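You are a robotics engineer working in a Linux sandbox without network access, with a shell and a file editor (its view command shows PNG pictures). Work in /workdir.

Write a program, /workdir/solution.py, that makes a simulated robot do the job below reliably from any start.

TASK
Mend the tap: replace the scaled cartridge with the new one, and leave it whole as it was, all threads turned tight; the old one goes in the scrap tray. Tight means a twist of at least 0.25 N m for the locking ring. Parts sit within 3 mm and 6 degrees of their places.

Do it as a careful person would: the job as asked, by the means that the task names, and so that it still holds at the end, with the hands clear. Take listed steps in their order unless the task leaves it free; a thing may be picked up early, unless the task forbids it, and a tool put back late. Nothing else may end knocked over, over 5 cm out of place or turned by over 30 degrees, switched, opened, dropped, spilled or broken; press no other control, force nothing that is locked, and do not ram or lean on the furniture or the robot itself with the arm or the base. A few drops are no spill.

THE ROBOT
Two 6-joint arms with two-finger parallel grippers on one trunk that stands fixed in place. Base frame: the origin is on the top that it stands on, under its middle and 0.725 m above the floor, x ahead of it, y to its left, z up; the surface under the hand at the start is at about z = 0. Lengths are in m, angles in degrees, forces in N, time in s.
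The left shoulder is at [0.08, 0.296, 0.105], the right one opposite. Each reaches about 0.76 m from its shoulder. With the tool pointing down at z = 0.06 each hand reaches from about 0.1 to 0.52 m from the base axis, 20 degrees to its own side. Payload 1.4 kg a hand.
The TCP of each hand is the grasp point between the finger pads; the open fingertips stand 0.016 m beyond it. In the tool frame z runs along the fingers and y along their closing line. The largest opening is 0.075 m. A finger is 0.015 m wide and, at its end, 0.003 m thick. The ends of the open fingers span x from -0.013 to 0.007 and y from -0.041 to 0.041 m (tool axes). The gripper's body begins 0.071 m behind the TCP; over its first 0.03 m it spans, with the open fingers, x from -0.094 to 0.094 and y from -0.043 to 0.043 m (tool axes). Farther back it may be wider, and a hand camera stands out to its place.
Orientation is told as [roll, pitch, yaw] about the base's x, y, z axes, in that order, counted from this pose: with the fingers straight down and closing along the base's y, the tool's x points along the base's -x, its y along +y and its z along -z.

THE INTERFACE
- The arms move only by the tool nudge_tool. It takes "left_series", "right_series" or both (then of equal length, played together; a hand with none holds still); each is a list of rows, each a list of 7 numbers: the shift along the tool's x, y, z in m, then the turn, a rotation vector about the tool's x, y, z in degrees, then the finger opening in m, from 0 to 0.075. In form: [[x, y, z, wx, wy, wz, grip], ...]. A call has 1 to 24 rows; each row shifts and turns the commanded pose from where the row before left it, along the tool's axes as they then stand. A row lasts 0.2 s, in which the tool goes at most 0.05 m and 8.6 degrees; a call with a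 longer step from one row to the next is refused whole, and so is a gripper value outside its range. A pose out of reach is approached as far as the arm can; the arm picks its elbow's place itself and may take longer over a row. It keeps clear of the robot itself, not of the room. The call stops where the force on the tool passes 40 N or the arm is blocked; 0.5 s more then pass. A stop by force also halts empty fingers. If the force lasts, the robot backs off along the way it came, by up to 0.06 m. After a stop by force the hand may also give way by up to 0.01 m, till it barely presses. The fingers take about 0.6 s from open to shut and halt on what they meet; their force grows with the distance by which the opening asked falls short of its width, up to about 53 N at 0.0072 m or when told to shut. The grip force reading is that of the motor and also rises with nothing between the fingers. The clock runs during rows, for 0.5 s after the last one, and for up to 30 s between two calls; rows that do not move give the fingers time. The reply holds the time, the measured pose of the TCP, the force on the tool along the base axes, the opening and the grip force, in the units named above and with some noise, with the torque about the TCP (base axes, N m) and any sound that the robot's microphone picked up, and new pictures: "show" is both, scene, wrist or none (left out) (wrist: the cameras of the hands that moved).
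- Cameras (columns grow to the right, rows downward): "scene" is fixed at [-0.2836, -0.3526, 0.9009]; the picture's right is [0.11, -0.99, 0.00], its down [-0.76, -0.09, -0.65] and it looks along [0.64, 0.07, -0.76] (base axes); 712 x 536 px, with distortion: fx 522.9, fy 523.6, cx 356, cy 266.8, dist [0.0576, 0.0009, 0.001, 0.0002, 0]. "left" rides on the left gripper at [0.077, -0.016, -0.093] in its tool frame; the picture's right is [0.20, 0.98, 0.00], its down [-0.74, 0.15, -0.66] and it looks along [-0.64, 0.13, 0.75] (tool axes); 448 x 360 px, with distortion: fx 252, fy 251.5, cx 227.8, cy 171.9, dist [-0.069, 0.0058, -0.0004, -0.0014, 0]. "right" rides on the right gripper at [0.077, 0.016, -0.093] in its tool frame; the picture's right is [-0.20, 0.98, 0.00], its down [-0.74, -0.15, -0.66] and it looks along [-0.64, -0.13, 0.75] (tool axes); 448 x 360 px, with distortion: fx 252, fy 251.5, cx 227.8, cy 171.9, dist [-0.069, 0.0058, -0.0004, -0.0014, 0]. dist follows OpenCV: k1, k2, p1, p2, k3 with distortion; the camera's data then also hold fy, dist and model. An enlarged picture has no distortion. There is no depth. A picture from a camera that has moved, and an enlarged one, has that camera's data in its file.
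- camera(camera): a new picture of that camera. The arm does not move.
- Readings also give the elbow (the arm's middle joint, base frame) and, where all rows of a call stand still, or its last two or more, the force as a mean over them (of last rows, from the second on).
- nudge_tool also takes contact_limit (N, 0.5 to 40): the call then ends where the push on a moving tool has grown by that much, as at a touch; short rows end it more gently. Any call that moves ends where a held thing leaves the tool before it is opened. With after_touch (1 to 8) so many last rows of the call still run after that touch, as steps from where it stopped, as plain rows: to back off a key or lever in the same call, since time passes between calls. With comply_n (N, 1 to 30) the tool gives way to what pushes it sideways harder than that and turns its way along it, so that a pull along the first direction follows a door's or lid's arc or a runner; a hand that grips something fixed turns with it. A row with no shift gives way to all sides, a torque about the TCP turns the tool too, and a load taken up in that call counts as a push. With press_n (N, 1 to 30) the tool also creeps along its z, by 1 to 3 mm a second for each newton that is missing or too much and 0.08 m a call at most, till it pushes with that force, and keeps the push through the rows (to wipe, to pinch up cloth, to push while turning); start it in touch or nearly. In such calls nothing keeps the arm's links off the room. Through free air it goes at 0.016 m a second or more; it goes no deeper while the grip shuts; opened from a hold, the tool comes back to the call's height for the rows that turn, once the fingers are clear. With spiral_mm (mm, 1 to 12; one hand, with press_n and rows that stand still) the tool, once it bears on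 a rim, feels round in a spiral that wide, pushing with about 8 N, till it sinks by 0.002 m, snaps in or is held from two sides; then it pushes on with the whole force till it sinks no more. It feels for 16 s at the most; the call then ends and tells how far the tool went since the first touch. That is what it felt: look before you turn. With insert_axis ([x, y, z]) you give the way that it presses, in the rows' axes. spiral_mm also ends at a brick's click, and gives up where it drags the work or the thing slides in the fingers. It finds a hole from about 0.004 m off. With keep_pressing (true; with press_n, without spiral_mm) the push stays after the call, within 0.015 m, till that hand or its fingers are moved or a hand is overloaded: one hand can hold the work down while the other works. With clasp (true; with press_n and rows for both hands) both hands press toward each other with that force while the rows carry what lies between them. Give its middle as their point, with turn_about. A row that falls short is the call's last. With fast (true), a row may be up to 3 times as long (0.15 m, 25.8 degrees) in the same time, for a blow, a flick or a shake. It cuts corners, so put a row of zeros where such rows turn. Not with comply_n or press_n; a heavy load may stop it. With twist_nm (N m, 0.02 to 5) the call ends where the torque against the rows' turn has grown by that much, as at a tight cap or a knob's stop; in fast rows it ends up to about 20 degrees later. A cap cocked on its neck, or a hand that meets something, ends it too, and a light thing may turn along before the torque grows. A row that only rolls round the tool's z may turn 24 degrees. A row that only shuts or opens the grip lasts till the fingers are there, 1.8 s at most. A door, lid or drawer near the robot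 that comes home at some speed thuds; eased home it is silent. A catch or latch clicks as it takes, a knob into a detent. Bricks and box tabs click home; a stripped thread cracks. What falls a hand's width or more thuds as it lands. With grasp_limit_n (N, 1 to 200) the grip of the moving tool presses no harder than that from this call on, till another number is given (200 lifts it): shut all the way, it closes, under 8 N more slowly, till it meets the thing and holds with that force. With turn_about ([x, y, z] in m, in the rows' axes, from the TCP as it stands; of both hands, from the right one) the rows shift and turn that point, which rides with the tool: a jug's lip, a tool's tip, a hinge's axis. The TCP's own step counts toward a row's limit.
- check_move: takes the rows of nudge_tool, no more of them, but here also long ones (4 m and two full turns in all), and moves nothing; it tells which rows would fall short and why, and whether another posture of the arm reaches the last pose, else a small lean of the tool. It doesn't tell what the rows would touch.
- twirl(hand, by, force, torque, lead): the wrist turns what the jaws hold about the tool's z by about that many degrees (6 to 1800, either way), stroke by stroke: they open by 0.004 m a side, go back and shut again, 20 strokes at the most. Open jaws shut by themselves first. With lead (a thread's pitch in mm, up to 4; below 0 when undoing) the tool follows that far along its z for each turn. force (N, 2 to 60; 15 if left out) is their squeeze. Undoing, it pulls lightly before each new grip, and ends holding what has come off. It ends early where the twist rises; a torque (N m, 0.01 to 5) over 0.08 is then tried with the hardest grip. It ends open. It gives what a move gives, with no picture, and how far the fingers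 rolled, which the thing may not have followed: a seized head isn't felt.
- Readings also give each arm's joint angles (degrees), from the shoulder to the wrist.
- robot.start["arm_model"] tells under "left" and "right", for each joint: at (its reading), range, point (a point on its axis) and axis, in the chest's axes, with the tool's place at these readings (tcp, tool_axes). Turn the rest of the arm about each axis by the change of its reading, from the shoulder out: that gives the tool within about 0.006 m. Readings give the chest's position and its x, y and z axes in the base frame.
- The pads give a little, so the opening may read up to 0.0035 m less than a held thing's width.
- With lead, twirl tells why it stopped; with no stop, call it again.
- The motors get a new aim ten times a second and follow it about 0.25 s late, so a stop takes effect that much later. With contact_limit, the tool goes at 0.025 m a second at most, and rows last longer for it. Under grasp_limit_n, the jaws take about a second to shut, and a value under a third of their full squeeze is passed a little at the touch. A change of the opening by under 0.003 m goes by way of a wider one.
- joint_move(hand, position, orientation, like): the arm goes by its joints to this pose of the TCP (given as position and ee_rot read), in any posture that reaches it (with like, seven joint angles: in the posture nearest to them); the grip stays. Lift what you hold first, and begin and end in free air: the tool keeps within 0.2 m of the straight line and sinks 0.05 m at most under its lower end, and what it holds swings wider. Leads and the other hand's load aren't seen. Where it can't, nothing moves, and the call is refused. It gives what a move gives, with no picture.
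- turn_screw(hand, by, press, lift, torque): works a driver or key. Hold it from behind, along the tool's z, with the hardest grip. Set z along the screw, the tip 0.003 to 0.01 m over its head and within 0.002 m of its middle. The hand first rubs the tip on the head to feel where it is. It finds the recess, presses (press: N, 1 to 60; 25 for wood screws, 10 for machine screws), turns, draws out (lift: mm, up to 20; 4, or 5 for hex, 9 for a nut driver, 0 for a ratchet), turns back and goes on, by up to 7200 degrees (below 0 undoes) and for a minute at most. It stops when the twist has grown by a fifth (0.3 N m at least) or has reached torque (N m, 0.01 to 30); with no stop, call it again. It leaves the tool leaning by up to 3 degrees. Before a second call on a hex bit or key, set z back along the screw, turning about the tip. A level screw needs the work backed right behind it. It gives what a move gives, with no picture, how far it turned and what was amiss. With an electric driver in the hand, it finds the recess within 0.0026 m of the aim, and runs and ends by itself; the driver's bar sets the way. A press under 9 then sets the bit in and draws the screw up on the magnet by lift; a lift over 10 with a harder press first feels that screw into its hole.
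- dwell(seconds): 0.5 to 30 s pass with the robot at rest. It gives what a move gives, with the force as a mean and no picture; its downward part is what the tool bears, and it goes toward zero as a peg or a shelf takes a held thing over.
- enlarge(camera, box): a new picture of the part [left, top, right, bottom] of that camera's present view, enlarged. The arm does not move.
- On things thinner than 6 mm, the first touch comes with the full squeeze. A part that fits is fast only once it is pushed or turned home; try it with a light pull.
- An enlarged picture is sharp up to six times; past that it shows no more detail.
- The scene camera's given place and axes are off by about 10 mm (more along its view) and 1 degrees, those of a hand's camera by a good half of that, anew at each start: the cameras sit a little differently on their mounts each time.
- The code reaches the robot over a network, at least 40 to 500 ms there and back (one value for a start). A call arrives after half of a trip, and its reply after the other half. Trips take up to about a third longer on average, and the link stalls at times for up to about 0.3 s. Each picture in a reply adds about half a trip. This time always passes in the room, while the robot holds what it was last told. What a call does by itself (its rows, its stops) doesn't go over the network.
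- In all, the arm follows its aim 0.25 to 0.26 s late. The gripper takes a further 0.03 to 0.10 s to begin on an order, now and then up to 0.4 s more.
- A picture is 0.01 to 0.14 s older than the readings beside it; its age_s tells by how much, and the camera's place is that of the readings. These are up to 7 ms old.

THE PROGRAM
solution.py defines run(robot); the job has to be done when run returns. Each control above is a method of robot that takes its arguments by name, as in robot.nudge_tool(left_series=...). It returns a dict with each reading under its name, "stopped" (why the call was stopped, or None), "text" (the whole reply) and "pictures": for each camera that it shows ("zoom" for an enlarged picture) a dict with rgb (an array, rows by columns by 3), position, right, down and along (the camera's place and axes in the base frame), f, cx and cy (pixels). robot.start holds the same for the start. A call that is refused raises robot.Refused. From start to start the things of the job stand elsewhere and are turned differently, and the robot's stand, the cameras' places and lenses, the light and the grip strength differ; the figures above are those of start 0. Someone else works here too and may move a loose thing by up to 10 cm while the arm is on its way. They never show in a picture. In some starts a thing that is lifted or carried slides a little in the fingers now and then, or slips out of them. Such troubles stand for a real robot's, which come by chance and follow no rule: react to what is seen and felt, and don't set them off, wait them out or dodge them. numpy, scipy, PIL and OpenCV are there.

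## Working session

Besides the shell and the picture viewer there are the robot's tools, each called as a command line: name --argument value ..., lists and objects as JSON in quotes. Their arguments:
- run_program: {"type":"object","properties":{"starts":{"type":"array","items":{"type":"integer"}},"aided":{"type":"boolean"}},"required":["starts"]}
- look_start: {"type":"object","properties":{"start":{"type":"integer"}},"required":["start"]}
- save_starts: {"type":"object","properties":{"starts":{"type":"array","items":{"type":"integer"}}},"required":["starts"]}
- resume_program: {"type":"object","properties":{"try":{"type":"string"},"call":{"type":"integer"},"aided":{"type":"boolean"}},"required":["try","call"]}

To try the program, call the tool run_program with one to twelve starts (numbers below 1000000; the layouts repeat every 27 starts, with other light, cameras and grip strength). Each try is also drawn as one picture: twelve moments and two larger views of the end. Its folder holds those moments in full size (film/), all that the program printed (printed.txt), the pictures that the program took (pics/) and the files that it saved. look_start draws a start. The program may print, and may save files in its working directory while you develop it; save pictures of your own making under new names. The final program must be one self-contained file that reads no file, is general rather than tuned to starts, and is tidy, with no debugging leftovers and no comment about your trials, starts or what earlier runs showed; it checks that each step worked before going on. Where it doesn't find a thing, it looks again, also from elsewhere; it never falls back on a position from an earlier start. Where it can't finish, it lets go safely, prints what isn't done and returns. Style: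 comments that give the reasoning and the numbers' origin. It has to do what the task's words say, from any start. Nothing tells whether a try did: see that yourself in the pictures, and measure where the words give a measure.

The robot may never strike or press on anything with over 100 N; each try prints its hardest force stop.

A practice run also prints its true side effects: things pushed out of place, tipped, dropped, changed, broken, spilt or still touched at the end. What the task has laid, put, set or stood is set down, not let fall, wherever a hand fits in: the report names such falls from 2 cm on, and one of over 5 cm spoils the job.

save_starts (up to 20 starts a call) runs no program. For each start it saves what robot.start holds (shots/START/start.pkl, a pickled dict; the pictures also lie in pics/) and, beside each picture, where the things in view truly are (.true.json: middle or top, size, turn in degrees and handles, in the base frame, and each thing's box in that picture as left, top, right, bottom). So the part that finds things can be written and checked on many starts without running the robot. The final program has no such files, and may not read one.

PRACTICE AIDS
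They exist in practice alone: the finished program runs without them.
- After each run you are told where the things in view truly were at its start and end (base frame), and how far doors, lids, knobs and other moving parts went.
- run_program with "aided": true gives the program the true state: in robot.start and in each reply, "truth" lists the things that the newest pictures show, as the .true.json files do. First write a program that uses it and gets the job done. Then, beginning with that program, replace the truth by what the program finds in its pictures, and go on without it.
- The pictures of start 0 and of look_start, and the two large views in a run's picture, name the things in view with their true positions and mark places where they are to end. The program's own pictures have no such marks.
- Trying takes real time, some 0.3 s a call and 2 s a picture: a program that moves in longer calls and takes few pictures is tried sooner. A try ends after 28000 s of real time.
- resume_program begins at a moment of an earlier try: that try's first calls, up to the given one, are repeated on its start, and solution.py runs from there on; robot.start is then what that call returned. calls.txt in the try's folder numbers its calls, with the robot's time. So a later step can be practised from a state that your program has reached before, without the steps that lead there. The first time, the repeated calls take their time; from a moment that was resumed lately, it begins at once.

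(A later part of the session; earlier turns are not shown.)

```bash
cd /workdir; cat dev/s4_job.py | head -520
```

```text
# ---------------------------------------------------------------------------- the job

MOST_LEAN = 40  # leaning farther, the gripper's body would come within 10 mm of the table


def clearance(points, things):
    """How far points keep from upright cylinders (x, y, radius, top), beside or over them."""
    points = points[..., None, :]
    return np.maximum(apart(points, things) - things[:, 2], points[..., 2] - things[:, 3]).min(-1)


class Job:
    def __init__(self, robot):
        self.mishaps = (Trouble, robot.Refused)
        self.scene = Camera(robot, "scene")
        self.arms = [Arm(robot, "right"), Arm(robot, "left")]  # the working arm comes first
        self.tap = None  # the tap's pose, as the working arm last saw it
        self.stack = {part: shift(z=part.seat) for part in (OLD, RING, DOME, HANDLE)}  # poses on the tap, from below
        self.loose = {}  # the poses of the parts on the table
        self.fallen = False  # whether the part in hand has slipped, and has not been taken again
        self.failed = []  # the tool's poses in which a part could not be taken or put on
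        self.doubted = {part: [] for part in (OLD, NEW, RING, DOME, HANDLE)}  # where a close look was in vain
        self.tray = None
        self.bare = np.zeros(TABLE.shape[:2], bool)  # where the table has been seen to be bare
        self.margins = None  # how far each place on it keeps from the leaflet and from the table's edge
        self.undone = [(self.strip, part) for part in (HANDLE, DOME, RING)] + [(self.scrap, OLD)]
        self.undone += [(self.refit, part) for part in (NEW, RING, DOME, HANDLE)]

    @property
    def arm(self):
        return self.arms[0]

    def pose_of(self, part):
        return self.tap @ self.stack[part] if part in self.stack else self.loose[part]

    def place_of(self, part):
        """The point of the table under a part's middle."""
        return apply(self.pose_of(part), part.middle) * [1, 1, 0]

    def at_tap(self, part, pose):
        """Whether this is a pose on the tap; what has fallen onto the spout or the plate is far off the axis."""
        return apart(place(pose), place(self.tap)) < (0.11 if part in self.stack else 0.035)

    def nearest_arm(self, point):
        return min(self.arms, key=lambda arm: apart(arm.base, point))

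    # ---- finding things

    def look(self, camera):
        """A wide picture, which also adds to the map of the bare table."""
        view = camera.look()
        if camera is not self.scene:
            camera.mask_held(view)
        self.bare |= camera.levelled().from_above(view.colour("wood"), TABLE) > 0.5
        broad = ndimage.distance_transform_edt(~self.bare) * TABLE_CELL > 0.06  # what an arm hides is narrower
        self.margins = ndimage.distance_transform_edt(~broad) * TABLE_CELL - 0.06
        return view

    def look_round(self, arms):
        """Yields cameras with new pictures: the fixed one, then each hand's from several bearings.

        At last the hand is rolled, for its camera to see back between the arm's base and the mast.
        """
        self.look(self.scene)
        yield self.scene
        for arm in arms:
            self.make_way(arm, arm.base)
            bearings = (0, 35, -40, 70) if arm is self.arm else (0, -40, 35)
            for bearing, roll in [*product(bearings, [0]), (25, 100), (-25, -100)]:
                self.lookout(arm, bearing * arm.inward, roll * arm.inward)
                for camera in (arm, self.scene):  # the arm that moved may have been in the scene camera's way
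                    self.look(camera)
                    yield camera

    def lookout(self, arm, bearing, roll=0):
        """Draw the hand in; from there its camera sees far across the table."""
        pose = arm.from_polar(bearing, 0.18, HIGH, 14, 0, roll)
        if length(place(pose) - place(arm.pose)) > 0.025 or length(angles(inverse(pose) @ arm.pose)) > 30:
            arm.travel(pose)
        if not arm.held:
            arm.calibrate()

    def make_way(self, arm, point):
        """Draw the other hand in if it is near this point or swung across; else it is safest where it is."""
        other = self.arms[arm is self.arm]
        if apart(place(other.pose), point) < 0.25 or other.polar(other.pose)[0] * other.inward > 20:
            self.lookout(other, 0)

    def hover(self, arm, point, roll=0):
        """Look at a place from the height of travel; 6 cm short of it, it shows ahead of the fingertips."""
        self.make_way(arm, point)
        if arm.idle and arm is not self.arm:  # the leaflet may stand right beside it: draw in before swinging
            self.lookout(arm, 0)
        bearing, radius = arm.polar(shift(*point))[:2]
        for roll in (roll, -60 * arm.inward, 60 * arm.inward):
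            pose = arm.above(arm.from_polar(bearing, np.clip(radius - 0.06, 0.12, 0.5), HIGH, 10, 0, roll))
            if arm.free(arm.route(arm.pose, pose)):
                arm.travel(pose)
                break
        else:
            self.lookout(arm, np.clip(bearing, -75, 75))
        if not arm.held:
            arm.calibrate()
        self.look(arm)

    def see_tap(self, camera):
        for spot in blue_spots(camera.wide)[:3]:
            guess = guess_tap(camera.wide, spot)
            view = camera.zoom(np.vstack([around(guess, 0.085, 0), around(guess, 0.06, 0.115)]))
            pose = measure_tap(view, guess, self.stack)
            if pose is not None:
                return pose
        return None

    def find_tap(self):
        """Find the tap, and measure it from close by until two looks agree on which way it faces."""
        for camera in self.look_round(list(self.arms)):
            seen = [self.see_tap(camera)]
            if seen[0] is None:
                continue
            self.arms.sort(key=lambda arm: apart(arm.base, place(seen[0])))
            for roll in (0, 50, -50):
                self.hover(self.arm, place(seen[0]), roll)
                self.tap = self.see_tap(self.arm)
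                if self.tap is not None and self.arm.calibrated:
                    if any(length(angles(inverse(pose) @ self.tap)) < 30 for pose in seen):
                        return self.arm.note_level(self.tap)
                    seen.append(self.tap)
        raise Trouble("the tap was not found")

    def see_tray(self, camera):
        """Note the tray's place if most of it shows, and return whether it does. A corner gets a closer look."""
        middle, share = measure_tray(camera.levelled())
        for _ in range(2):
            if 0.1 < share < 0.7:
                arm = self.nearest_arm(middle)
                self.hover(arm, middle)
                middle, share = measure_tray(arm.levelled())
        if share > 0.6:
            self.tray = middle
        return share > 0.6

    def find_tray(self):
        if not any(self.see_tray(camera) for camera in self.look_round(self.arms)):
            raise Trouble("the scrap tray was not found")

    def mistaken(self, view, part, pose, share):
        """Whether a middling fit lies on the tap or on another part, or a poor one where two close looks failed."""
        pixel = view.pixels(apply(pose, part.points.mean(0))).tolist()
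        hulls = [view.hull(around(shift(x, y), radius, top)) for x, y, radius, top in self.obstacles(part)[1:]]
        return (apart(place(pose), place(self.tap)) < 0.04
                or share < 0.6 and any(cv2.pointPolygonTest(hull, pixel, False) > 0 for hull in hulls)
                or share < SURE and sum(apart(spot, place(pose)) < 0.05 for spot in self.doubted[part]) > 1)

    def see_loose(self, camera, part, least=SURE):
        """Look for a part in a camera's last wide picture, first where it was last. Returns its fit's share, or 0."""
        spots, best = blue_spots(camera.wide) if part is NEW else odd_spots(camera.wide), 0.0
        if part in self.loose:
            last = self.place_of(part)
            spots = sorted(spots + [last], key=lambda spot: min(apart(spot, last), 0.1))  # then the most striking
        spots = [spot for spot in spots
                 if apart(spot, place(self.tap)) > 0.045 and camera.wide.shows(camera.wide.pixels(spot + UP * 0.02))]
        for spot in spots[:9]:
            view = camera.zoom(around(shift(*spot), 0.1 if part is HANDLE else 0.07, 0.04))
            pose, share = measure_loose(view, part, spot, camera.level(spot))
            if share > max(best, least) and not self.mistaken(view, part, pose, share):
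                self.loose[part], best = pose, share
            if best > SURE:
                break
        return best

    def search(self, part, least=SURE):
        """Search the whole table for a part."""
        if not any(self.see_loose(camera, part, least) for camera in self.look_round(self.arms)):
            raise Trouble(f"the {part.name} was not found")

    def locate(self, arm, part):
        """Find a loose part and its neighbours from close by. It may have been moved, or have rolled away."""
        searched = False
        # Chrome shows better from one side than from another, and only a rolled hand sees close to the arm's base.
        for roll in (0, *(0, 70, -70) * 3):
            aim = self.place_of(part)
            self.hover(arm, aim, roll)
            share = self.see_loose(arm, part, LIKELY)
            if share > SURE and apart(aim, self.place_of(part)) < 0.06:
                break
            self.doubted[part].append(aim)
            searched = searched and roll >= 0
            if not share and not searched:
                self.search(part, LIKELY)
                searched = True
        else:
            raise Trouble(f"the {arm.name} hand cannot see the {part.name}")
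        for other in self.loose:
            if other is not part and apart(self.place_of(other), aim) < 0.1:
                self.see_loose(arm, other)
        asides = aim + np.outer([0.14, -0.14], self.loose[part][:3, 2] * [1, 1, 0])
        for aside in sorted(asides, key=lambda aside: apart(aside, arm.base + [0.25, 0, 0])):
            if part in (RING, DOME) and glimpse(arm.wide, self.loose[part]) < 12:  # which end is open does not show
                self.hover(arm, aside)
                self.see_loose(arm, part)

    def track_tap(self, doubtful=None):
        """Measure the tap anew, since the readings' error changes with the arm's posture."""
        arm = self.arm
        askew = (part for part, pose in self.stack.items() if tilt(pose) > 5 or apart(place(pose), UP) > 0.003)
        doubtful = next(askew, doubtful)
        stack = self.stack if doubtful is None else {**self.stack, doubtful: shift(z=doubtful.seat)}
        blocks = [around(self.tap, 0.08, 0), around(self.tap, 0.035, 0.12)]
        if HANDLE in stack:
            blocks.append(apply(self.tap @ stack[HANDLE], HANDLE.points))
        view = arm.mask_held(arm.zoom(np.vstack(blocks)))
        pose, share, count = seek(view, tap_outline(stack, doubtful), [self.tap], (0.014, 0.014, 0.01),
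                                  [0.004] * 3 + [1] * 3, self.tap)
        if share < 0.45 or count < 25:
            raise Trouble("the tap is not to be seen where it was")
        self.tap = pose
        arm.note_level(pose)
        return view

    def track_loose(self, arm, part, span):
        """Measure a part on the table anew, within this distance of where it was."""
        pose = self.loose[part]
        view = arm.zoom(np.vstack([apply(pose, part.points) + step * span for step in compass(4)]))
        guesses = [about(place(pose), turn(z=yaw)) @ pose for yaw in ((0, -5, 5) if part is HANDLE else (0,))]
        pose, share, _ = seek(view, part.closeup, guesses, (span, span, span / 1.3), [0.003] * 3 + [1.2, 1.2, 3],
                              cell=span / 8)
        # Toppled chrome shows few edges, and they may make it seem up to 45 mm farther away than the table.
        faint = part in (DOME, HANDLE) and tilt(pose) > 45
        if share < (LIKELY if faint else 0.4):
            raise Trouble(f"the {part.name} is not where it was")
        self.loose[part] = on_table(view, part, pose, 0.02) if faint else pose
        if arm is not self.arm and tilt(pose) < 15:  # the working arm has the tap as a better gauge
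            arm.note_level(pose)

    def track_held(self, arm):
        """Measure how the part sits in the fingers; whether it shows. It may have slid or swung about the pads."""
        part, play = arm.held, [0.002, 0.0005, 0.002, 0.7, 3, 3]
        view = arm.zoom(apply(arm.pose @ arm.hold, part.middle + (part.points - part.middle) * 1.6))
        found = fit(view, part.closeup, arm.pose @ arm.hold, play, 0.002, arm.pose)
        step, yaws = (4, range(-6, 7, 3)) if part is HANDLE else (10, [0])  # a degree moves the lever's end 1.4 mm
        guesses = [arm.pose @ turn(y=angle) @ arm.hold @ turn(z=yaw) for angle in range(-20, 21, step) for yaw in yaws]
        moved = seek(view, part.closeup, guesses, (0.008, 0, 0.026), play, arm.pose)
        # Held endwise, the handle shows edge on, and a swing of its lever cannot be told.
        pose, share, _ = moved if merit(moved) > 1.15 * merit(found) and not endwise(arm.hold) else found
        if share > 0.4:
            arm.hold = inverse(arm.pose) @ pose
        return share > 0.4

    def see_on_tap(self, part):
        """The pose on the tap of its top part, be it on the axis or not; None if it is not there."""
        view = self.track_tap(doubtful=part)
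        pose = measure_seated(view, part, self.tap)
        if pose is None:
            pose = (measure_perched if part in (OLD, NEW) else measure_askew)(view, part, self.tap)
        return None if pose is None else inverse(self.tap) @ pose

    # ---- planning

    def obstacles(self, but):
        """Upright cylinders (x, y, radius, top) round the tap and all parts but one."""
        # The plate with its lugs, the body, the thread and the spout.
        posts = [(0, 68, 7), (0, 29, 52), (0, 22, 60)] + [(y, 17, 55) for y in (-40, -55, -70, -85)]
        blocks = [around(upright(self.tap) @ shift(y=y), radius, top) for y, radius, top in np.array(posts) * MM]
        for part in {*self.stack, *self.loose} - {but}:
            pose = self.righted(self.arm, part, self.pose_of(part))
            blocks += [apply(pose, block) for block in part.blocks]
        return np.array([[*block.mean(0)[:2], apart(block, block.mean(0)).max(), block[:, 2].max()]
                         for block in blocks])

    def righted(self, arm, part, pose):
        """A part's pose against the true table: the arm's readings lean everything by up to 6 degrees."""
        if self.at_tap(part, pose):
            return upright(self.tap) @ inverse(self.tap) @ pose
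        spot = apply(pose, part.middle) * [1, 1, 0]
        return part.resting(inverse(arm.level(spot)) @ frame(pose[:3, :3]), spot)

    def open_hand(self, arm, part, pose, hold):
        """Points on the open hand when it is round a part at this pose, against the true table."""
        return apply(self.righted(arm, part, pose) @ inverse(hold), hand_points(part.width(hold) + 0.014))

    def choose(self, arm, part, pose, holds, suits=lambda hold: True):
        """Of these holds, the best that suits and with which the arm can come down on a part at this pose."""
        def astride(hold):  # with one finger in the tray and one outside, they would pinch its wall too
            half = part.width(hold) / 2 + 0.007
            pads = [lattice((0.005, 0.005, 0), 0.005) + [0, y, 0] for y in (half, -half)]
            return np.ptp(arm.wide.from_above(red, apply(pose @ inverse(hold), pads)).mean(1)) > 0.3

        things, true, ranked = self.obstacles(part), self.righted(arm, part, pose), []
        view = arm.levelled()
        cluttered, red = 1 - view.colour("wood"), view.colour("red")
        for hold in holds:
            tool, hand = true @ inverse(hold), self.open_hand(arm, part, pose, hold)
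            gap, roll, lean = clearance(hand, things).min(), abs(arm.polar(tool)[5]), 180 - tilt(tool)
            if roll > 112 or gap < 0.002 or hand[:, 2].min() < 0.003:
                continue
            cost = abs(swing(hold)) / 8 + lean / 40 + roll / 100 - min(gap, 0.012) / 0.008
            if self.at_tap(part, pose):
                # The plate's 168 points are the landmark: the spout hides some, and a leaning hand loses sight of all.
                eye = apply(inverse(upright(self.tap)) @ tool, place(arm.mount)) / MM
                cost += max(lean - 10, 0) / 5 - sum(edge.seen.sum() for edge in plate_outline(eye)) / 168
            elif astride(hold):
                continue
            else:  # what is not bare table may be tall, as the leaflet is
                cost += 6 * view.from_above(cluttered, apply(tool, BODY)[None] * [1, 1, 0]).mean()
            changes = [inverse(failed) @ tool for failed in self.failed]
            cost += 2 * sum(length(place(change)) < 0.03 and length(angles(change)) < 25 for change in changes)
            ranked.append((cost, hold))
        ranked.sort(key=lambda entry: entry[0])
        for margin in (0.007, 0.002):  # what the closer look may still change
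            usable = (hold for _, hold in ranked if arm.reaches(pose @ inverse(hold)) and suits(hold))
            for hold in islice(usable, 20):
                tool = pose @ inverse(hold)
                if arm.free(arm.route(arm.pose, tool) + [shift(*step * margin) @ tool for step in compass(4) - UP / 2]):
                    return hold
        return None

    def holds(self, arm, part, cramped=False):
        """Ways to hold a part as it stands or lies, with the fingers closing level.

        A part that has rolled against something is cramped: it may have to be taken by its stem or by its ends.
        """
        pose = self.righted(arm, part, self.pose_of(part))
        lying, yaws = 45 < tilt(pose) < 135, range(0, 360, 15)
        lowest = 0.021  # of the TCP, for the fingertips to clear the table at any lean
        along = min(part.grip, 0.024) if lying else part.grip if tilt(pose) < 90 else part.height - 0.021
        grips = [shift(z=along) @ turn(y=lean) for lean in range(-180, 180, 10)]
        if lying and cramped and part in (OLD, NEW):  # either edge of the fingers passes 2 mm from the neck
            grips = [shift(z=0.055) @ turn(y=-90), shift(z=0.061) @ turn(y=50)]
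        elif lying and (cramped or part is HANDLE):
            grips, lowest = [shift(z=part.height / 2) @ turn(x=lean) for lean in (90, -90)], 0.03
        elif part is HANDLE and tilt(pose) < 90:  # beside the lever
            yaws = (60, 75, 90, 105, 120, 255, 270, 285)
        elif part is HANDLE:  # along the lever and over it, to tip the handle about it
            yaws, lowest = (0, 180), 0.027
        askew = abs(np.sin(np.radians(2 * tilt(pose)))) / 2  # a part that leans may need the fingers to lean too
        for yaw, grip in product(yaws, grips):
            tool = pose @ turn(z=yaw) @ grip @ frame(HANGING)
            tool[2, 3] = max(tool[2, 3], lowest)
            if tool[2, 2] < -np.cos(np.radians(MOST_LEAN + 5)) and abs(tool[2, 1]) < max(0.2, askew):
                yield inverse(tool) @ pose

    def overhang(self, tool):
        """By how many centimetres the gripper's body may stand out over the leaflet; the map is good to 3."""
        cells = (apply(tool, BODY) - TABLE[0, 0])[:, :2].T / TABLE_CELL
        return max(0, round(3 - 100 * ndimage.map_coordinates(self.margins, cells, order=0).min()))

    def stances(self, arm, part, hold, spot, slack):
        """Poses of the tool in which a part, held so, rests at a spot within slack degrees.

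        It stands upright if the hand can lean far enough. Else it is turned a quarter of the
        way there, and laid across the arm's line, so that the next grip can lean either way.
        """
        rest = next(rest for rest in (0, 90, -90, 180, -180) if abs(rest - swing(hold)) < MOST_LEAN + 15)
        least = np.clip(rest - swing(hold), -MOST_LEAN, MOST_LEAN)
        leans = [turn(y=-lean) for lean in np.arange(least, min(least + slack, MOST_LEAN + 4) + 0.1, 4)]
        rolls = (90, -90, 0) if rest else (0, -45, 45, -90, 90)
        if endwise(hold):  # the hub is left 35 degrees short of upright; it settles onto its foot from up to 54
            leans, rolls = [turn(x=np.copysign(55, hold[1, 2]))], (90, -90, 45, -45, 0)
        things, grips = self.obstacles(part), [hold]
        if rest and part in (NEW, RING, DOME):  # the grip that will turn it further needs room too
            grips.append(turn(y=swing(hold) - rest + np.copysign(MOST_LEAN, rest)) @ hold)
        facing = arm.level(spot) @ turn(z=heading(spot - arm.base))
        for lean in leans:
            tools = [facing @ turn(z=roll) @ lean @ frame(HANGING) for roll in rolls]
            poses = [part.resting(frame((tool @ hold)[:3, :3]), spot) for tool in tools]
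            for pose in sorted(poses, key=lambda pose: self.overhang(pose @ inverse(hold))):
                tool = pose @ inverse(hold)
                roomy = all(clearance(self.open_hand(arm, part, pose, grip), things).min() > 0.002 for grip in grips)
                if roomy and arm.reaches(tool) and arm.reaches(shift(z=0.012) @ tool):
                    yield tool

    def free_spot(self, arms, part, spoilt):
        """The best bare place within easy reach of these arms: roomy, far from the leaflet, near the tap."""
        room = ndimage.distance_transform_edt(self.bare) * TABLE_CELL
        gap = clearance(TABLE, self.obstacles(part))
        gap = np.minimum(gap, apart(TABLE, (0, 0)) - 0.09)  # the mast, and the hand's own breadth
        gap = np.minimum(gap, apart(TABLE, self.tray) - 0.085)
        worth = np.minimum(gap, 0.1) + 0.3 * np.minimum(room, 0.06) + 0.8 * np.minimum(self.margins, 0.13)
        worth -= 0.15 * apart(TABLE, place(self.tap))
        worth -= 0.4 * np.maximum(0.3 - apart(TABLE, (0, 0)), 0)  # nearer to the mast, the hand cannot lean freely
        for arm in arms:
            radius = apart(TABLE, arm.base)
            worth -= 0.4 * np.abs(radius - 0.27) + (radius > 0.41) + (TABLE[..., 0] < arm.base[0] + 0.07)
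        for spot in spoilt:
            worth -= apart(TABLE, spot) < 0.04
        for cell in peaks(np.where((gap > 0.055) & (room > 0.01), worth, -1), 5, -0.5, 1):
            return TABLE[cell]
        raise Trouble(f"found no room for the {part.name}")

    # ---- handling

    def upward(self, part):
        """The way along which a part is reached for and lifted."""
        return self.tap[:3, 2] if part in self.stack else UP

    def pick_up(self, arm, part, hold):
        """Come down round a part, measuring it anew on the way, grip it and lift it clear."""
        def measure(span=0.016):
            return self.track_tap() if part in self.stack else self.track_loose(arm, part, span)

        def over(height):
            pose = shift(*self.upward(part) * height) @ self.pose_of(part)
            return arm.leaned(pose @ inverse(hold), apply(pose, part.middle))

        arm.open(part.width(hold) + 0.015)
        # First the fingertips, 16 mm beyond the TCP, stop 8 mm over the part.
        clear = apply(self.pose_of(part), part.points)[:, 2].max() - over(0)[2, 3] + 0.024
        arm.travel(over(clear))
        measure(0.032)  # from one posture to another, the readings' error changes by up to 30 mm
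        self.failed.append(over(0))
        for height, tolerance in ((clear, 0.005), (0.014, 0.003), (0, 0.001), (0, 0.001)):
            goal = over(height)
            if arm.settle(goal, tolerance, 2):
                if arm.pose[2, 3] - goal[2, 3] > tolerance + 0.003:  # friction holds it up by less
                    raise Trouble(f"something keeps the hand from the {part.name}")
                measure()
        arm.close(part, self.pose_of(part), 50 if part is RING else 30)
        self.failed.pop()
        self.fallen = False
        if part in self.stack:
            if part is RING and self.stack[RING][2, 3] < RING.seat + 0.008:
                self.unscrew()
            del self.stack[part]
            self.lift_off(self.clear_height())
        else:
            del self.loose[part]
            arm.rise(UP * 0.025, place(arm.pose))
        self.track_held(arm)

    def over_axis(self, height):
        """The pose on a seated part of a tool that hangs this high over its foot, and faces as the hand does now."""
        facing = heading(-(inverse(self.tap) @ self.arm.pose)[:3, 0])
        return shift(z=height) @ turn(z=facing) @ frame(HANGING)

    def foot_height(self):
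        """The height on the tap of the foot of the part in the working hand."""
        return (inverse(self.tap) @ self.arm.pose @ self.arm.hold)[2, 3]

    def clear_height(self):
        """The height from which a part's foot can move off the tap sideways."""
        return (NEW.seat + NEW.height if self.stack else NEW.entry) + 0.008

    def lift_off(self, height):
        self.arm.rise(self.tap[:3, 2] * max(height - self.foot_height(), 0), place(self.arm.pose @ self.arm.hold))

    def let_go(self, arm):
        """Open the fingers and draw them away until their tips, 16 mm beyond the TCP, are 10 mm clear of the part."""
        part, hold = arm.held, arm.hold
        away = -arm.pose[:3, 2] if endwise(hold) else self.upward(part)  # endwise, one finger is under the part
        distance = ((apply(arm.pose @ hold, part.points) - place(arm.pose)) @ away).max() + 0.026
        arm.open(arm.width + 0.015)
        arm.rise(away * distance, place(arm.pose @ hold), 0.015)

    def set_down(self, arm, spot, ground):
        """Set the held part down at a spot, if the arm gets there and the ground there has this colour."""
        def over(height):
            self.track_held(arm)
            pose = part.resting(frame((tool @ arm.hold)[:3, :3]), spot + UP * height)
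            return arm.leaned(pose @ inverse(arm.hold), place(pose))

        part = arm.held
        self.make_way(arm, spot)
        tool = next((tool for tool in islice(self.stances(arm, part, arm.hold, spot, 12), 6)
                     if arm.free(arm.route(arm.pose, tool))), None)
        if tool is None:
            return False
        arm.travel(arm.above(tool))
        self.look(arm)
        if not arm.levelled().ground_is(ground, spot, 0.045 if ground == "wood" else 0.025):
            return False
        arm.travel(over(0.03))
        arm.settle(over(0.012), 0.002, 2)  # the table's height, by the arm's readings, is uncertain by 10 mm
        if not arm.press(-UP, arm.pose[2, 3], 5):
            raise Trouble(f"found nothing to set the {part.name} on")
        self.loose[part] = arm.pose @ arm.hold
        self.let_go(arm)
        return True

    def park(self, arm, users, spoilt=()):
        """Set the held part down on a free spot where these arms can take it."""
        spots = [*spoilt, self.free_spot(users, arm.held, spoilt)]
        while not self.set_down(arm, spots[-1], "wood"):
            spots.append(self.free_spot(users, arm.held, spots))

    def movers(self, arm, part):
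        """The arms that may take up a part which is wanted in this one, the better one first."""
        if part in self.stack:
            return [self.arm]
        other = self.arms[arm is self.arm]
        own, others = (apart(one.base, self.place_of(part)) for one in (arm, other))
        if own > max(others, 0.5):  # that far out a hand must lean so much that it has to take the part twice anyway
            return [other, arm]
        return [arm, other] if others < 0.56 else [arm]

    def fetch(self, arm, part, suits=lambda hold: True):
        """Get a part into this hand in a hold that suits. If it lies badly for that, first put it better."""
        left = []  # the places from which it was moved
        for _ in range(7):
            for mover in self.movers(arm, part):
                if part in self.stack:
                    self.make_way(mover, place(self.tap))
                else:
                    self.locate(mover, part)
                pose, holds = self.pose_of(part), list(self.holds(mover, part))
                hold = self.choose(arm, part, pose, holds, suits) if mover is arm else None
                if hold is not None:
                    return self.pick_up(arm, part, hold)
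                hold = self.choose(mover, part, pose, holds)
                if hold is None and (part not in (OLD, NEW) or tilt(pose) > 45):  # a grip 6 mm shallower still holds
                    holds = [shift(z=0.006) @ hold for hold in holds] + list(self.holds(mover, part, cramped=True))
                    hold = self.choose(mover, part, pose, holds)
                if hold is not None:
                    left.append(self.place_of(part))
                    self.pick_up(mover, part, hold)
                    # Two moves right any part; if it takes more, the places are to blame.
                    self.park(mover, {mover, arm}, left if len(left) > 2 else ())
                    break
```

```bash
cd /workdir; sed -n 520,790p dev/s4_job.py; cat dev/hook.py; cat dev/exp.py
```

```text
                    break
            else:
                break
        raise Trouble(f"the hands cannot get at the {part.name}")

    def snap_home(self, part):
        """Push a part down in steps until it snaps or sticks; whether it snapped. A light push stays on it.

        A snap fit holds only 4 N, and a stop by force can leave the arm pulling that hard. So the push
        is judged by how far the order leads the hand: 0.8 N a millimetre, after 3 mm for friction.
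        """
        arm, down, step, lead = self.arm, -self.tap[:3, 2], 0.006, 0.0
        arm.snapped = False
        while not arm.snapped:
            rise, before = self.foot_height() - part.seat, place(arm.pose)
            if lead > (0.011 if rise > 0.007 else 0.024) or rise < -0.006:  # below the seat, the fingers slide on it
                break
            arm.move([shift(*down * step) @ arm.pose], step / 2)
            lead += step - (place(arm.pose) - before) @ down
        arm.move([shift(*down * (0.005 - lead)) @ arm.pose])
        return arm.snapped

    def press_on(self, part):
        """Press a part that sits loose on its snap fit home with the fingertips, which cannot pull at it."""
        arm = self.arm
        self.track_tap(doubtful=part)
        arm.open(0.036 if part is DOME else 0.006)  # the dome's hole is 26 mm wide
        touching = self.over_axis(part.height + 0.015)
        arm.hold = inverse(touching)
        arm.settle(arm.leaned(self.tap @ shift(z=part.seat + 0.007) @ touching), 0.0015, 2)
        self.snap_home(part)
        self.lift_off(part.seat + 0.012)
        arm.open(WIDE_OPEN)

    def put_on(self, part):
        """Bring the held part over its seat by sight, push it home and let go."""
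        arm = self.arm
        self.make_way(arm, place(self.tap))
        yaws = [0] if part is HANDLE else range(0, 360, 15)
        hold = self.choose(arm, part, self.tap @ shift(z=part.seat), [arm.hold @ turn(z=-yaw) for yaw in yaws])
        if hold is None:
            raise Trouble(f"the hand cannot bring the {part.name} to its seat")
        facing = turn(z=angles(inverse(hold) @ arm.hold)[2])

        def over(height):
            foot = self.tap @ shift(z=height) @ facing
            return arm.leaned(foot @ inverse(arm.hold), place(foot))

        def align(height, tolerance, aside=0.0):
            if not self.track_held(arm):
                raise Trouble(f"the {part.name} is not to be seen in the fingers")
            self.track_tap()
            arm.settle(over(height) @ shift(x=aside), tolerance, 4, 0.01)

        self.failed.append(over(part.seat))
        arm.travel(over(self.clear_height() + 0.012))
        align(self.clear_height(), 0.0015)
        if part.entry + 0.015 < self.clear_height():
            arm.settle(over(part.entry + 0.008), 0.001, 2, 0.01)
        # A part that has swung about the pads is misjudged by up to 4 mm along the tool's x: feel for the seat there.
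        for aside in (0, 0, 0.002, -0.002, 0.004, -0.004):
            align(part.entry + 0.003, 0.0005, aside)
            if part in (DOME, HANDLE):
                seated = self.snap_home(part)
            else:
                arm.press(-self.tap[:3, 2], part.entry - part.seat + 0.015, 5)
                seated = self.foot_height() < part.seat + (0.0095 if part is RING else 0.003)  # the thread is 6 mm long
            if seated:
                break
            self.lift_off(part.entry + 0.006)
        else:
            raise Trouble(f"the {part.name} does not go onto its seat")
        self.failed.pop()
        self.stack[part] = shift(z=self.foot_height() if part is RING else part.seat)
        if part is RING:
            self.screw_down()
        self.let_go(arm)
        if part in (DOME, HANDLE) and not arm.snapped:  # a snap fit can pop off as the fingers open
            self.press_on(part)

    # ---- the locking ring

    def roll(self, angle, pace, **options):
        """Turn the tool about its own axis, anticlockwise as seen from above."""
        count = max(1, int(np.ceil(abs(angle) / pace)))
        return self.arm.play([self.arm.row(wz=-angle / count)] * count, **options)

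    def stroke_ends(self):
        """The rolls between which the hand can turn: the wrist allows 100 degrees either way, the mast maybe less."""
        def roomy(roll):
            poses = [arm.pose @ turn(z=now - step) for step in np.linspace(now, roll, 6)]
            return arm.free(poses + [shift(*step * 0.005) @ poses[-1] for step in compass(4)])

        arm = self.arm
        now = arm.polar(arm.pose)[5]
        return [next(filter(roomy, np.linspace(end, now, 12)), now) for end in (-100, 100)]

    def regrip_ring(self, roll):
        """Let go of the ring, turn the hand to this roll and grip it again. Returns the ring's rise over its seat."""
        arm = self.arm
        arm.open(0.068)
        self.roll(roll - arm.polar(arm.pose)[5], 23)
        seen = self.see_on_tap(RING)
        if seen is None:
            raise Trouble("the locking ring is not to be seen on the tap")
        self.stack[RING] = shift(z=seen[2, 3])
        pose = self.pose_of(RING)
        arm.settle(pose @ self.over_axis(RING.grip), 0.0015, 2)
        arm.close(RING, pose, 50)
        return seen[2, 3] - RING.seat

    def unscrew(self):
        """Turn the ring in strokes until it follows a light pull. A turn lifts it 1.5 mm, and it is free at 6."""
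        first, last = self.stroke_ends()
        for stroke in range(30):
            rise = self.regrip_ring(first)
            self.roll(last - first, 12)
            if (rise > 0.005 or stroke * (last - first) > 1300) and not self.arm.press(self.tap[:3, 2], 0.01, 7):
                return
        raise Trouble("the locking ring does not come off")

    def screw_down(self):
        """Turn the ring in strokes until the twist rises, and does so again at once with a fresh grip.

        Friction in the wrist shows as up to 0.15 N m, so a rise of 0.45 leaves over 0.25 on the ring.
        """
        arm, stopped = self.arm, False
        last, first = self.stroke_ends()
        for _ in range(30):
            rise, proof = self.regrip_ring(first), stopped
            arm.play([arm.row(z=0.003)])  # a light push, for the thread to catch
            angle = 30 if proof else 200 if rise > 0.0015 else 120  # slower near the end: a stop takes 0.25 s
            stopped = self.roll(-min(angle, first - last), angle / 23.9, twist_nm=0.45)
            if stopped and proof:
                return
        raise Trouble("the locking ring does not get tight")

    # ---- the steps

    def strip(self, part):
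        """Take a part off and stand it on the table; if it has fallen over, it is righted, or it would roll."""
        self.fetch(self.arm, part, lambda hold: abs(swing(hold)) < MOST_LEAN + 15)
        self.park(self.arm, [self.arm])

    def in_tray(self, part):
        """Whether a loose part shows with the tray's red all round it."""
        arm = self.nearest_arm(self.place_of(part))
        self.locate(arm, part)
        points = apply(self.loose[part], part.points)
        arm.wide.hide(points)
        return arm.wide.ground_is("red", self.place_of(part) + UP * points[:, 2].min(), 0.03)

    def scrap(self, part):
        """Set the scaled cartridge down in the tray, and see that it is there."""
        def aim():  # the tray's floor leaves over 30 mm of play; at the edge of the reach use a third of it
            inward = arm.base - self.tray
            return self.tray + unit(inward) * np.clip(length(inward) - 0.5, 0, 0.01) + UP * 0.004

        if part in self.loose and apart(self.place_of(part), self.tray) < 0.1 and self.in_tray(part):
            return
        arm = self.nearest_arm(self.tray)
        self.fetch(arm, part, lambda hold: any(True for _ in self.stances(arm, part, hold, aim(), 4)))
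        self.hover(arm, self.tray)
        if not self.see_tray(arm):
            self.find_tray()
        if not self.set_down(arm, aim(), "red") or not self.in_tray(part):
            raise Trouble(f"the {part.name} is not in the tray")

    def refit(self, part):
        """Put a part on the tap, and see that it sits well within the 3 mm and 6 degrees allowed."""
        def suits(hold):
            if abs(swing(hold)) > 12 or part is not HANDLE:
                return abs(swing(hold)) <= 12
            # The handle goes on one way round only, and gripping may turn it by 3 degrees.
            seat = self.tap @ shift(z=part.seat)
            return (self.arm.reaches(shift(z=0.02) @ seat @ inverse(hold))
                    and all(self.choose(self.arm, part, seat @ turn(z=yaw), [hold]) is not None for yaw in (-3, 3)))

        self.fetch(self.arm, part, suits)
        self.put_on(part)
        seen = self.see_on_tap(part)
        if part in (DOME, HANDLE):  # the snap tells more than a picture of chrome does, but for the lever's bearing
            seated = self.arm.snapped and (seen is None or abs(angles(seen)[2]) < 4)
        else:
            seated = seen is not None and seen[2, 3] - part.seat < 0.0025 and tilt(seen) < 4
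        if not seated:
            raise Trouble(f"the {part.name} does not sit in its place")
        self.stack[part] = shift(z=part.seat)

    def recover(self, part, roll=0):
        """Free the hands after a trouble, and look from this roll whether the part is on the tap."""
        for arm in self.arms:
            near_tap = arm is self.arm and apart(place(arm.pose), place(self.tap)) < 0.05
            if arm.held and part not in self.stack:
                self.loose[part], self.fallen = shift(*place(arm.pose)[:2]), True
                # A cartridge that slides is caught by its neck or stem; other parts have no thinner place.
                if arm.still_holds(0.006 if part in (OLD, NEW) else arm.grasped - 0.008):
                    self.track_held(arm)
                    if near_tap:
                        self.lift_off(self.clear_height() + 0.01)
                    return self.park(arm, [arm])
            if not arm.idle and (arm.opening == 0 or arm.pose[2, 3] < HIGH - 0.025):
                arm.open(max(arm.opening, 2 * part.radius + 0.014))
                arm.rise(UP * np.clip(0.14 - arm.pose[2, 3], 0, 0.06), place(arm.pose), 0.015)
        if self.fallen or apart(self.place_of(part), place(self.tap)) < 0.1:
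            self.hover(self.arm, place(self.tap), roll)
            self.loose[part] = self.pose_of(part)
            self.stack.pop(part, None)
            seen = self.see_on_tap(part)
            if seen is not None:
                self.stack[part] = seen
                del self.loose[part]

    def insist(self, step, part):
        """Do a step; after a trouble, take stock and do it again. Returns whether it is done."""
        troubles = Counter()
        while sum(troubles.values()) < 12 and max(troubles.values(), default=0) < 5:
            try:
                if troubles:
                    self.recover(part, (-50, 0, 50)[sum(troubles.values()) % 3])
                step(part)
                return True
            except self.mishaps as trouble:
                print(f"Trouble: {trouble}.")
                troubles[str(trouble)] += 1
        self.recover(part)
        return False

    def work(self):
        self.find_tap()
        self.search(NEW)
        self.find_tray()
        for step, part in list(self.undone):
            if self.insist(step, part):
                self.undone.remove((step, part))
            elif part is not OLD or OLD in self.stack:  # a stray old cartridge need not leave the tap in pieces
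                return

    def withdraw(self):
        """Lower whatever is still held onto what lies below it, and take the hands out of the way."""
        for arm in self.arms:
            with suppress(*self.mishaps):
                if arm.held:
                    arm.press(-UP, 0.2, 5)
                    self.let_go(arm)
            with suppress(*self.mishaps):
                if not arm.idle:
                    self.lookout(arm, 0)


def run(robot):
    job = Job(robot)
    try:
        job.work()
    except job.mishaps as trouble:
        print(f"Trouble: {trouble}.")
    job.withdraw()
    for step, part in job.undone:
        print(f"Not done: {step.__name__} the {part.name}.")
    if not job.undone:
        print("The tap is mended.")


# ======================= development hooks (not in the final file)
import pickle as _pk, time as _tm, re as _re, traceback as _tb, builtins as _bi, functools as _ft
np.set_printoptions(precision=1, suppress=True, linewidth=250)
_log = open("log.txt", "w"); _FITS = []; _VIEWS = []; _S = dict(depth=0, t=0.0, job=None, n=0)
def _say(*a): _log.write("%6.1f %s%s\n" % (_S["t"], " " * _S["depth"], " ".join(map(str, a)))); _log.flush()
def print(*a): _say("PRINT", *a); _bi.print("%.0f" % _S["t"], *a)
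def _eul(T): return Rotation.from_matrix(T[:3, :3]).as_euler("xyz", degrees=True)
def _show(x):
    if isinstance(x, np.ndarray) and x.shape == (4, 4): return f"<{place(x) * 1000}{_eul(x)}>"
    if isinstance(x, np.ndarray) and x.size <= 3: return str(x * 1000)
    if isinstance(x, (Part, Camera)): return x.name
    if isinstance(x, (list, tuple)): return "(" + ",".join(_show(i) for i in x[:4]) + ")"
    if isinstance(x, (float, np.floating)): return "%.4g" % x
    return str(x) if isinstance(x, (int, bool, str, np.integer, np.bool_, type(None))) else "."
class _Robot:
    def __init__(s, r): s._r = r; s.start = r.start; s.Refused = r.Refused; s.last = {}
    def __getattr__(s, name):
        def call(**k):
            if _S["t"] > _TEST.get("cap", 2200): raise RuntimeError("time cap")
            r = getattr(s._r, name)(**k); _S["n"] += 1; _S["t"] = r.get("time", _S["t"])
            if name == "nudge_tool":
                h = "left" if "left_series" in k else "right"; rows = np.array(k[h + "_series"])
                ex = [l for l in r["text"].split("\n") if not l.startswith(("left", "right", "time", "chest"))]
                _say(f"#{_S['n']} {h[0]} {len(rows)}r d={rows[:, :3].sum(0) * 1000} w={rows[:, 3:6].sum(0)} g={rows[-1, 6] * 1000:.0f}", {a: b for a, b in k.items() if "series" not in a} or "",
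                     f"-> p={np.array(r[h + '_position']) * 1000} e={r[h + '_ee_rot']} F={r[h + '_wrist_force']} Tz={r[h + '_ft_torque'][2]} o={r[h + '_opening'] * 1000:.1f}", *[e[:150] for e in ex])
            elif name == "check_move":
                if "short" in r["text"]: _say(f"#{_S['n']} check", r["text"][:130])
            elif name in ("camera", "enlarge"):
                T = r.get("truth"); s.last = {t["name"]: t for t in (T if isinstance(T, list) else T["things"])} if T else {}
                _S["truth"] = s.last
            else: _say(f"#{_S['n']}", name, k, r["text"][-200:])
            return r
        return call
def _trace(cls, names):
    for name in names:
        if not hasattr(cls, name): continue
        def wrap(f, name):
            @_ft.wraps(f)
            def g(self, *a, **k):
                _say(name.upper(), *map(_show, a)); _S["depth"] += 1; _S.setdefault("stack", []).append(name)
                try: out = f(self, *a, **k)
                finally: _S["depth"] -= 1; _S["stack"].pop()
                if out is not None and not isinstance(out, View): _say("=", _show(out))
                return out
            return g
        setattr(cls, name, wrap(getattr(cls, name), name))
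_trace(Job, [n for n, f in vars(Job).items() if callable(f) and n not in ("__init__", "look", "look_round", "righted", "at_tap", "nearest_arm", "obstacles", "open_hand", "overhang", "mistaken", "holds", "stances", "plate_in_view", "clear_height", "foot_height", "work", "roll", "pose_of", "place_of", "upward", "coaxial", "make_way", "insist")])
_trace(Arm, ["calibrate", "press"])
_settle = Arm.settle
def _st(self, goal, tolerance=0.001, *a, **k):
    out = _settle(self, goal, tolerance, *a, **k)
    if out: _say("settled", _S["stack"][-1], "tol %.1f over %.1f miss %.1f" % (tolerance * 1000, (self.pose[2, 3] - goal[2, 3]) * 1000, length(place(self.pose) - place(goal)) * 1000))
    return out
Arm.settle = _st
_vinit = View.__init__
def _vi(self, picture, wood=None): _vinit(self, picture, wood); self.picture = picture; self.id = -1
View.__init__ = _vi
def _shot(cls):
    f = cls.shoot
    def g(self, box=None):
        v = f(self, box)
        if cls is Camera and isinstance(self, Arm): return v
        v.id = len(_VIEWS); j = _S["job"]
        _VIEWS.append(dict(pic={k: (cv2.imencode(".jpg", x, [cv2.IMWRITE_JPEG_QUALITY, 96, cv2.IMWRITE_JPEG_SAMPLING_FACTOR, cv2.IMWRITE_JPEG_SAMPLING_FACTOR_444])[1] if k == "rgb" else x) for k, x in v.picture.items()}, pose=v.pose, wood=v.wood, cam=self.name, n=_S["n"], t=_S["t"], where=list(_S.get("stack", [])), truth=_S.get("truth"),
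                       stack={p.name: T for p, T in j.stack.items()} if j else None, held=getattr(getattr(self, "held", None), "name", None), hold=getattr(self, "hold", None), tap=j.tap if j else None, sag=getattr(self, "sag", None),
                       width=getattr(self, "width", None), mount=getattr(self, "mount", np.eye(4))))
        return v
    cls.shoot = g
_shot(Camera); _shot(Arm)
_fit = fit; _seek = seek
def _note(tag, view, outline, guess, out):
    d = inverse(guess) @ out[0]
    _say(f"{tag} v{view.id} {outline.__name__[:-8]} {out[1]:.2f}/{out[2]} moved {place(d) * 1000}{angles(d)} -> {_show(out[0])}")
    _FITS.append(dict(v=view.id, name=outline.__name__, guess=guess, pose=out[0], share=out[1], count=out[2], where=list(_S.get("stack", [])), px=[p[2].astype(np.float16) for p in project(view, outline, out[0])]))
def fit(view, outline, guess, *a, **k):
    out = _fit(view, outline, guess, *a, **k)
    if not _S.get("seeking"): _note("fit", view, outline, guess, out)
    return out
def seek(view, outline, guesses, *a, **k):
    _S["seeking"] = True
    try: out = _seek(view, outline, guesses, *a, **k)
    finally: _S["seeking"] = False
    _note("seek", view, outline, guesses[0], out)
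    return out
_init = Job.__init__
def _ini(self, robot): _init(self, robot); _S["job"] = self
Job.__init__ = _ini
import os as _os, json as _js
_TEST = _js.load(open("/workdir/dev/test.json")) if _os.path.exists("/workdir/dev/test.json") else {}
_pick = Job.pick_up
def _pk_up(self, arm, part, hold):
    _pick(self, arm, part, hold)
    rng = _S.setdefault("rng", np.random.default_rng(int(self.scene.robot.start["pictures"]["scene"]["rgb"].sum())))
    todo = _S.setdefault("drops", [n for n in _TEST.get("drop", []) if rng.random() < _TEST.get("p", 1)])
    if part.name not in todo or endwise(arm.hold) or abs(swing(arm.hold)) > 20: return
    todo.remove(part.name)
    if arm is self.arm and part in (OLD, NEW) and rng.random() < _TEST.get("overtap", 0):
        off = compass(360)[rng.integers(360)] * rng.uniform(.006, .04); foot = self.tap @ shift(*off + UP * rng.uniform(.07, .1))
        pose = shift(*place(foot) - place(arm.pose @ arm.hold)) @ arm.pose; b, r, z = arm.polar(pose)[:3]
        arm.travel(arm.leaned(arm.from_polar(b, r, z, 0, 0, arm.polar(arm.pose)[5])))
        print("TEST overtap drop", part.name, _show(off)); arm.play([[0.] * 6 + [0.07]] * 3)
    _S["cramp"] = 2 if rng.random() < _TEST.get("cramped", 0) else 0
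    spot = self.free_spot([arm], part, []); b, r = arm.polar(shift(*spot))[:2]
    if rng.random() < _TEST.get("natural", .5):
        rows = arm.rows(arm.route(arm.pose, arm.above(arm.from_polar(b, r, HIGH, 10))), 0.045, 8.5); k = int(rng.integers(0, max(1, len(rows) - 2)))
        rows = rows[:k + 3]
        for row in rows[k:]: row[6] = 0.07
        print("TEST natural drop", part.name, k, len(rows)); arm.play(rows + rows[-1:] * 0 + [[0.] * 6 + [0.07]])
    else:
        roll = rng.choice([-90, 90, 0] if part is HANDLE else [0, 0, 45]); out = rng.uniform(55, 80); z = rng.uniform(.075, .11)
        arm.travel(arm.from_polar(b, max(r, .3), HIGH, 12, 0, roll)); arm.move([arm.from_polar(b, max(r, .3) + .02, HIGH, out, 0, roll), arm.from_polar(b, max(r, .3) + .02, z, out, 0, roll)])
        print("TEST tilted drop", part.name, roll, round(out), round(z, 3)); held = arm.held; arm.held = None
        arm.play([[0.] * 6 + [0.075], [0., 0, -.04, 0, 0, 0, .075]]); arm.opening = .075; arm.move([arm.from_polar(b, max(r, .3), HIGH, out, 0, roll), arm.from_polar(b, max(r, .3), HIGH, 12, 0, roll)])
        arm.opening = 0.; arm.held = held; raise Trouble("test drop " + part.name)
Job.pick_up = _pk_up
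_holds = Job.holds
def _hl(self, arm, part, cramped=False):
    if _S.get("cramp") and part is not HANDLE and part in self.loose and 45 < tilt(self.loose[part]) < 135:
        if not cramped: return []
        _S["cramp"] -= 2; print("TEST cramped", part.name)
    return _holds(self, arm, part, cramped)
Job.holds = _hl
if _TEST.get("steps"):
    _ini2 = Job.__init__
    def _ini3(self, robot): _ini2(self, robot); self.undone = self.undone[:_TEST["steps"]]
    Job.__init__ = _ini3
if _TEST.get("cycle"):
    _ini0 = Job.__init__
    def _ini1(self, robot):
        _ini0(self, robot); self.undone = [(self.strip, HANDLE), (self.strip, DOME), (self.refit, DOME), (self.refit, HANDLE)] * _TEST["cycle"]
    Job.__init__ = _ini1
if _TEST.get("resume"):
    def _work(self):
        R = _TEST["resume"]; self.tap = shift(*R["tap"][:2]) @ turn(z=R["tap"][2]); self.tray = np.array(R["tray"])
        self.stack = {part: shift(z=part.seat) for part in (NEW, RING, DOME, HANDLE)}
        self.arm.rise(UP * .02, place(self.arm.pose)); self.hover(self.arm, place(self.tap)); [self.track_tap() for _ in range(3)]
        exec(open("/workdir/dev/exp.py").read(), {**globals(), "self": self})
    Job.work = _work
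_run = run
def run(robot):
    try:
        robot = _Robot(robot)
        if _TEST.get("resume"):
            print([l for l in robot.start["text"].split("\n") if "heard" in l])
            robot.start = {**_pk.load(open("/workdir/shots/%d/start.pkl" % _TEST["resume"]["layout"], "rb")), **robot.start}
            robot.start["pictures"] = {n: robot.camera(camera=n)["pictures"][n] for n in ("scene", "left", "right")}
        _run(robot)
    except Exception:
        _say("CRASH"); _say(_tb.format_exc()); _bi.print(_tb.format_exc()[-900:])
    finally:
        _pk.dump(dict(views=_VIEWS, fits=_FITS), open("log.pkl", "wb"))
_S["stack"].append("exp")
arm=self.arm;part=HANDLE
def at(h,x=0,y=0): return arm.leaned(self.tap@shift(x,y,part.seat+h)@turn(z=90)@frame(HANGING))
def heard(): return [l for l in arm.reply['text'].split('\n') if 'heard' in l]
arm.travel(at(.05));self.track_tap(doubtful=part);down=-self.tap[:3,2]
def loosen():
    arm.open(.058);arm.settle(at(.022),.002,2);arm.opening=0;arm.play([arm.row()],grasp_limit_n=30)
    arm.move([shift(*down*-.012)@arm.pose],.004);h=heard();arm.open(.058);arm.move([at(.05)],.015);return h
for rep in range(4):
  for name,extra,y,pace in (('hard',.02,0,.01),('hardslow',.02,0,.0015),('lever',0,-.012,.01),('back',0,.012,.01)):
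    if arm.opening!=.006: arm.open(.006)
    arm.settle(at(.048,0,y),.002,1);arm.snapped=False;lead=0
    for k in range(5):
        if arm.snapped: break
        z=arm.pose[2,3];arm.move([shift(*down*(.012 if k==0 else .006))@arm.pose],.003)
    sn=arm.snapped
    if extra: arm.play([arm.row(z=extra/5)]*5+[arm.row()]*3)
    F=arm.reply['right_wrist_force'];s2=arm.snapped
    n=int((extra+.02)/pace);arm.play([arm.row(z=-(extra+.02)/n)]*n)
    ok=arm.snapped
    print(name,'snap',sn,s2,F,'HELD' if ok else 'popped',loosen() if ok else '')
```

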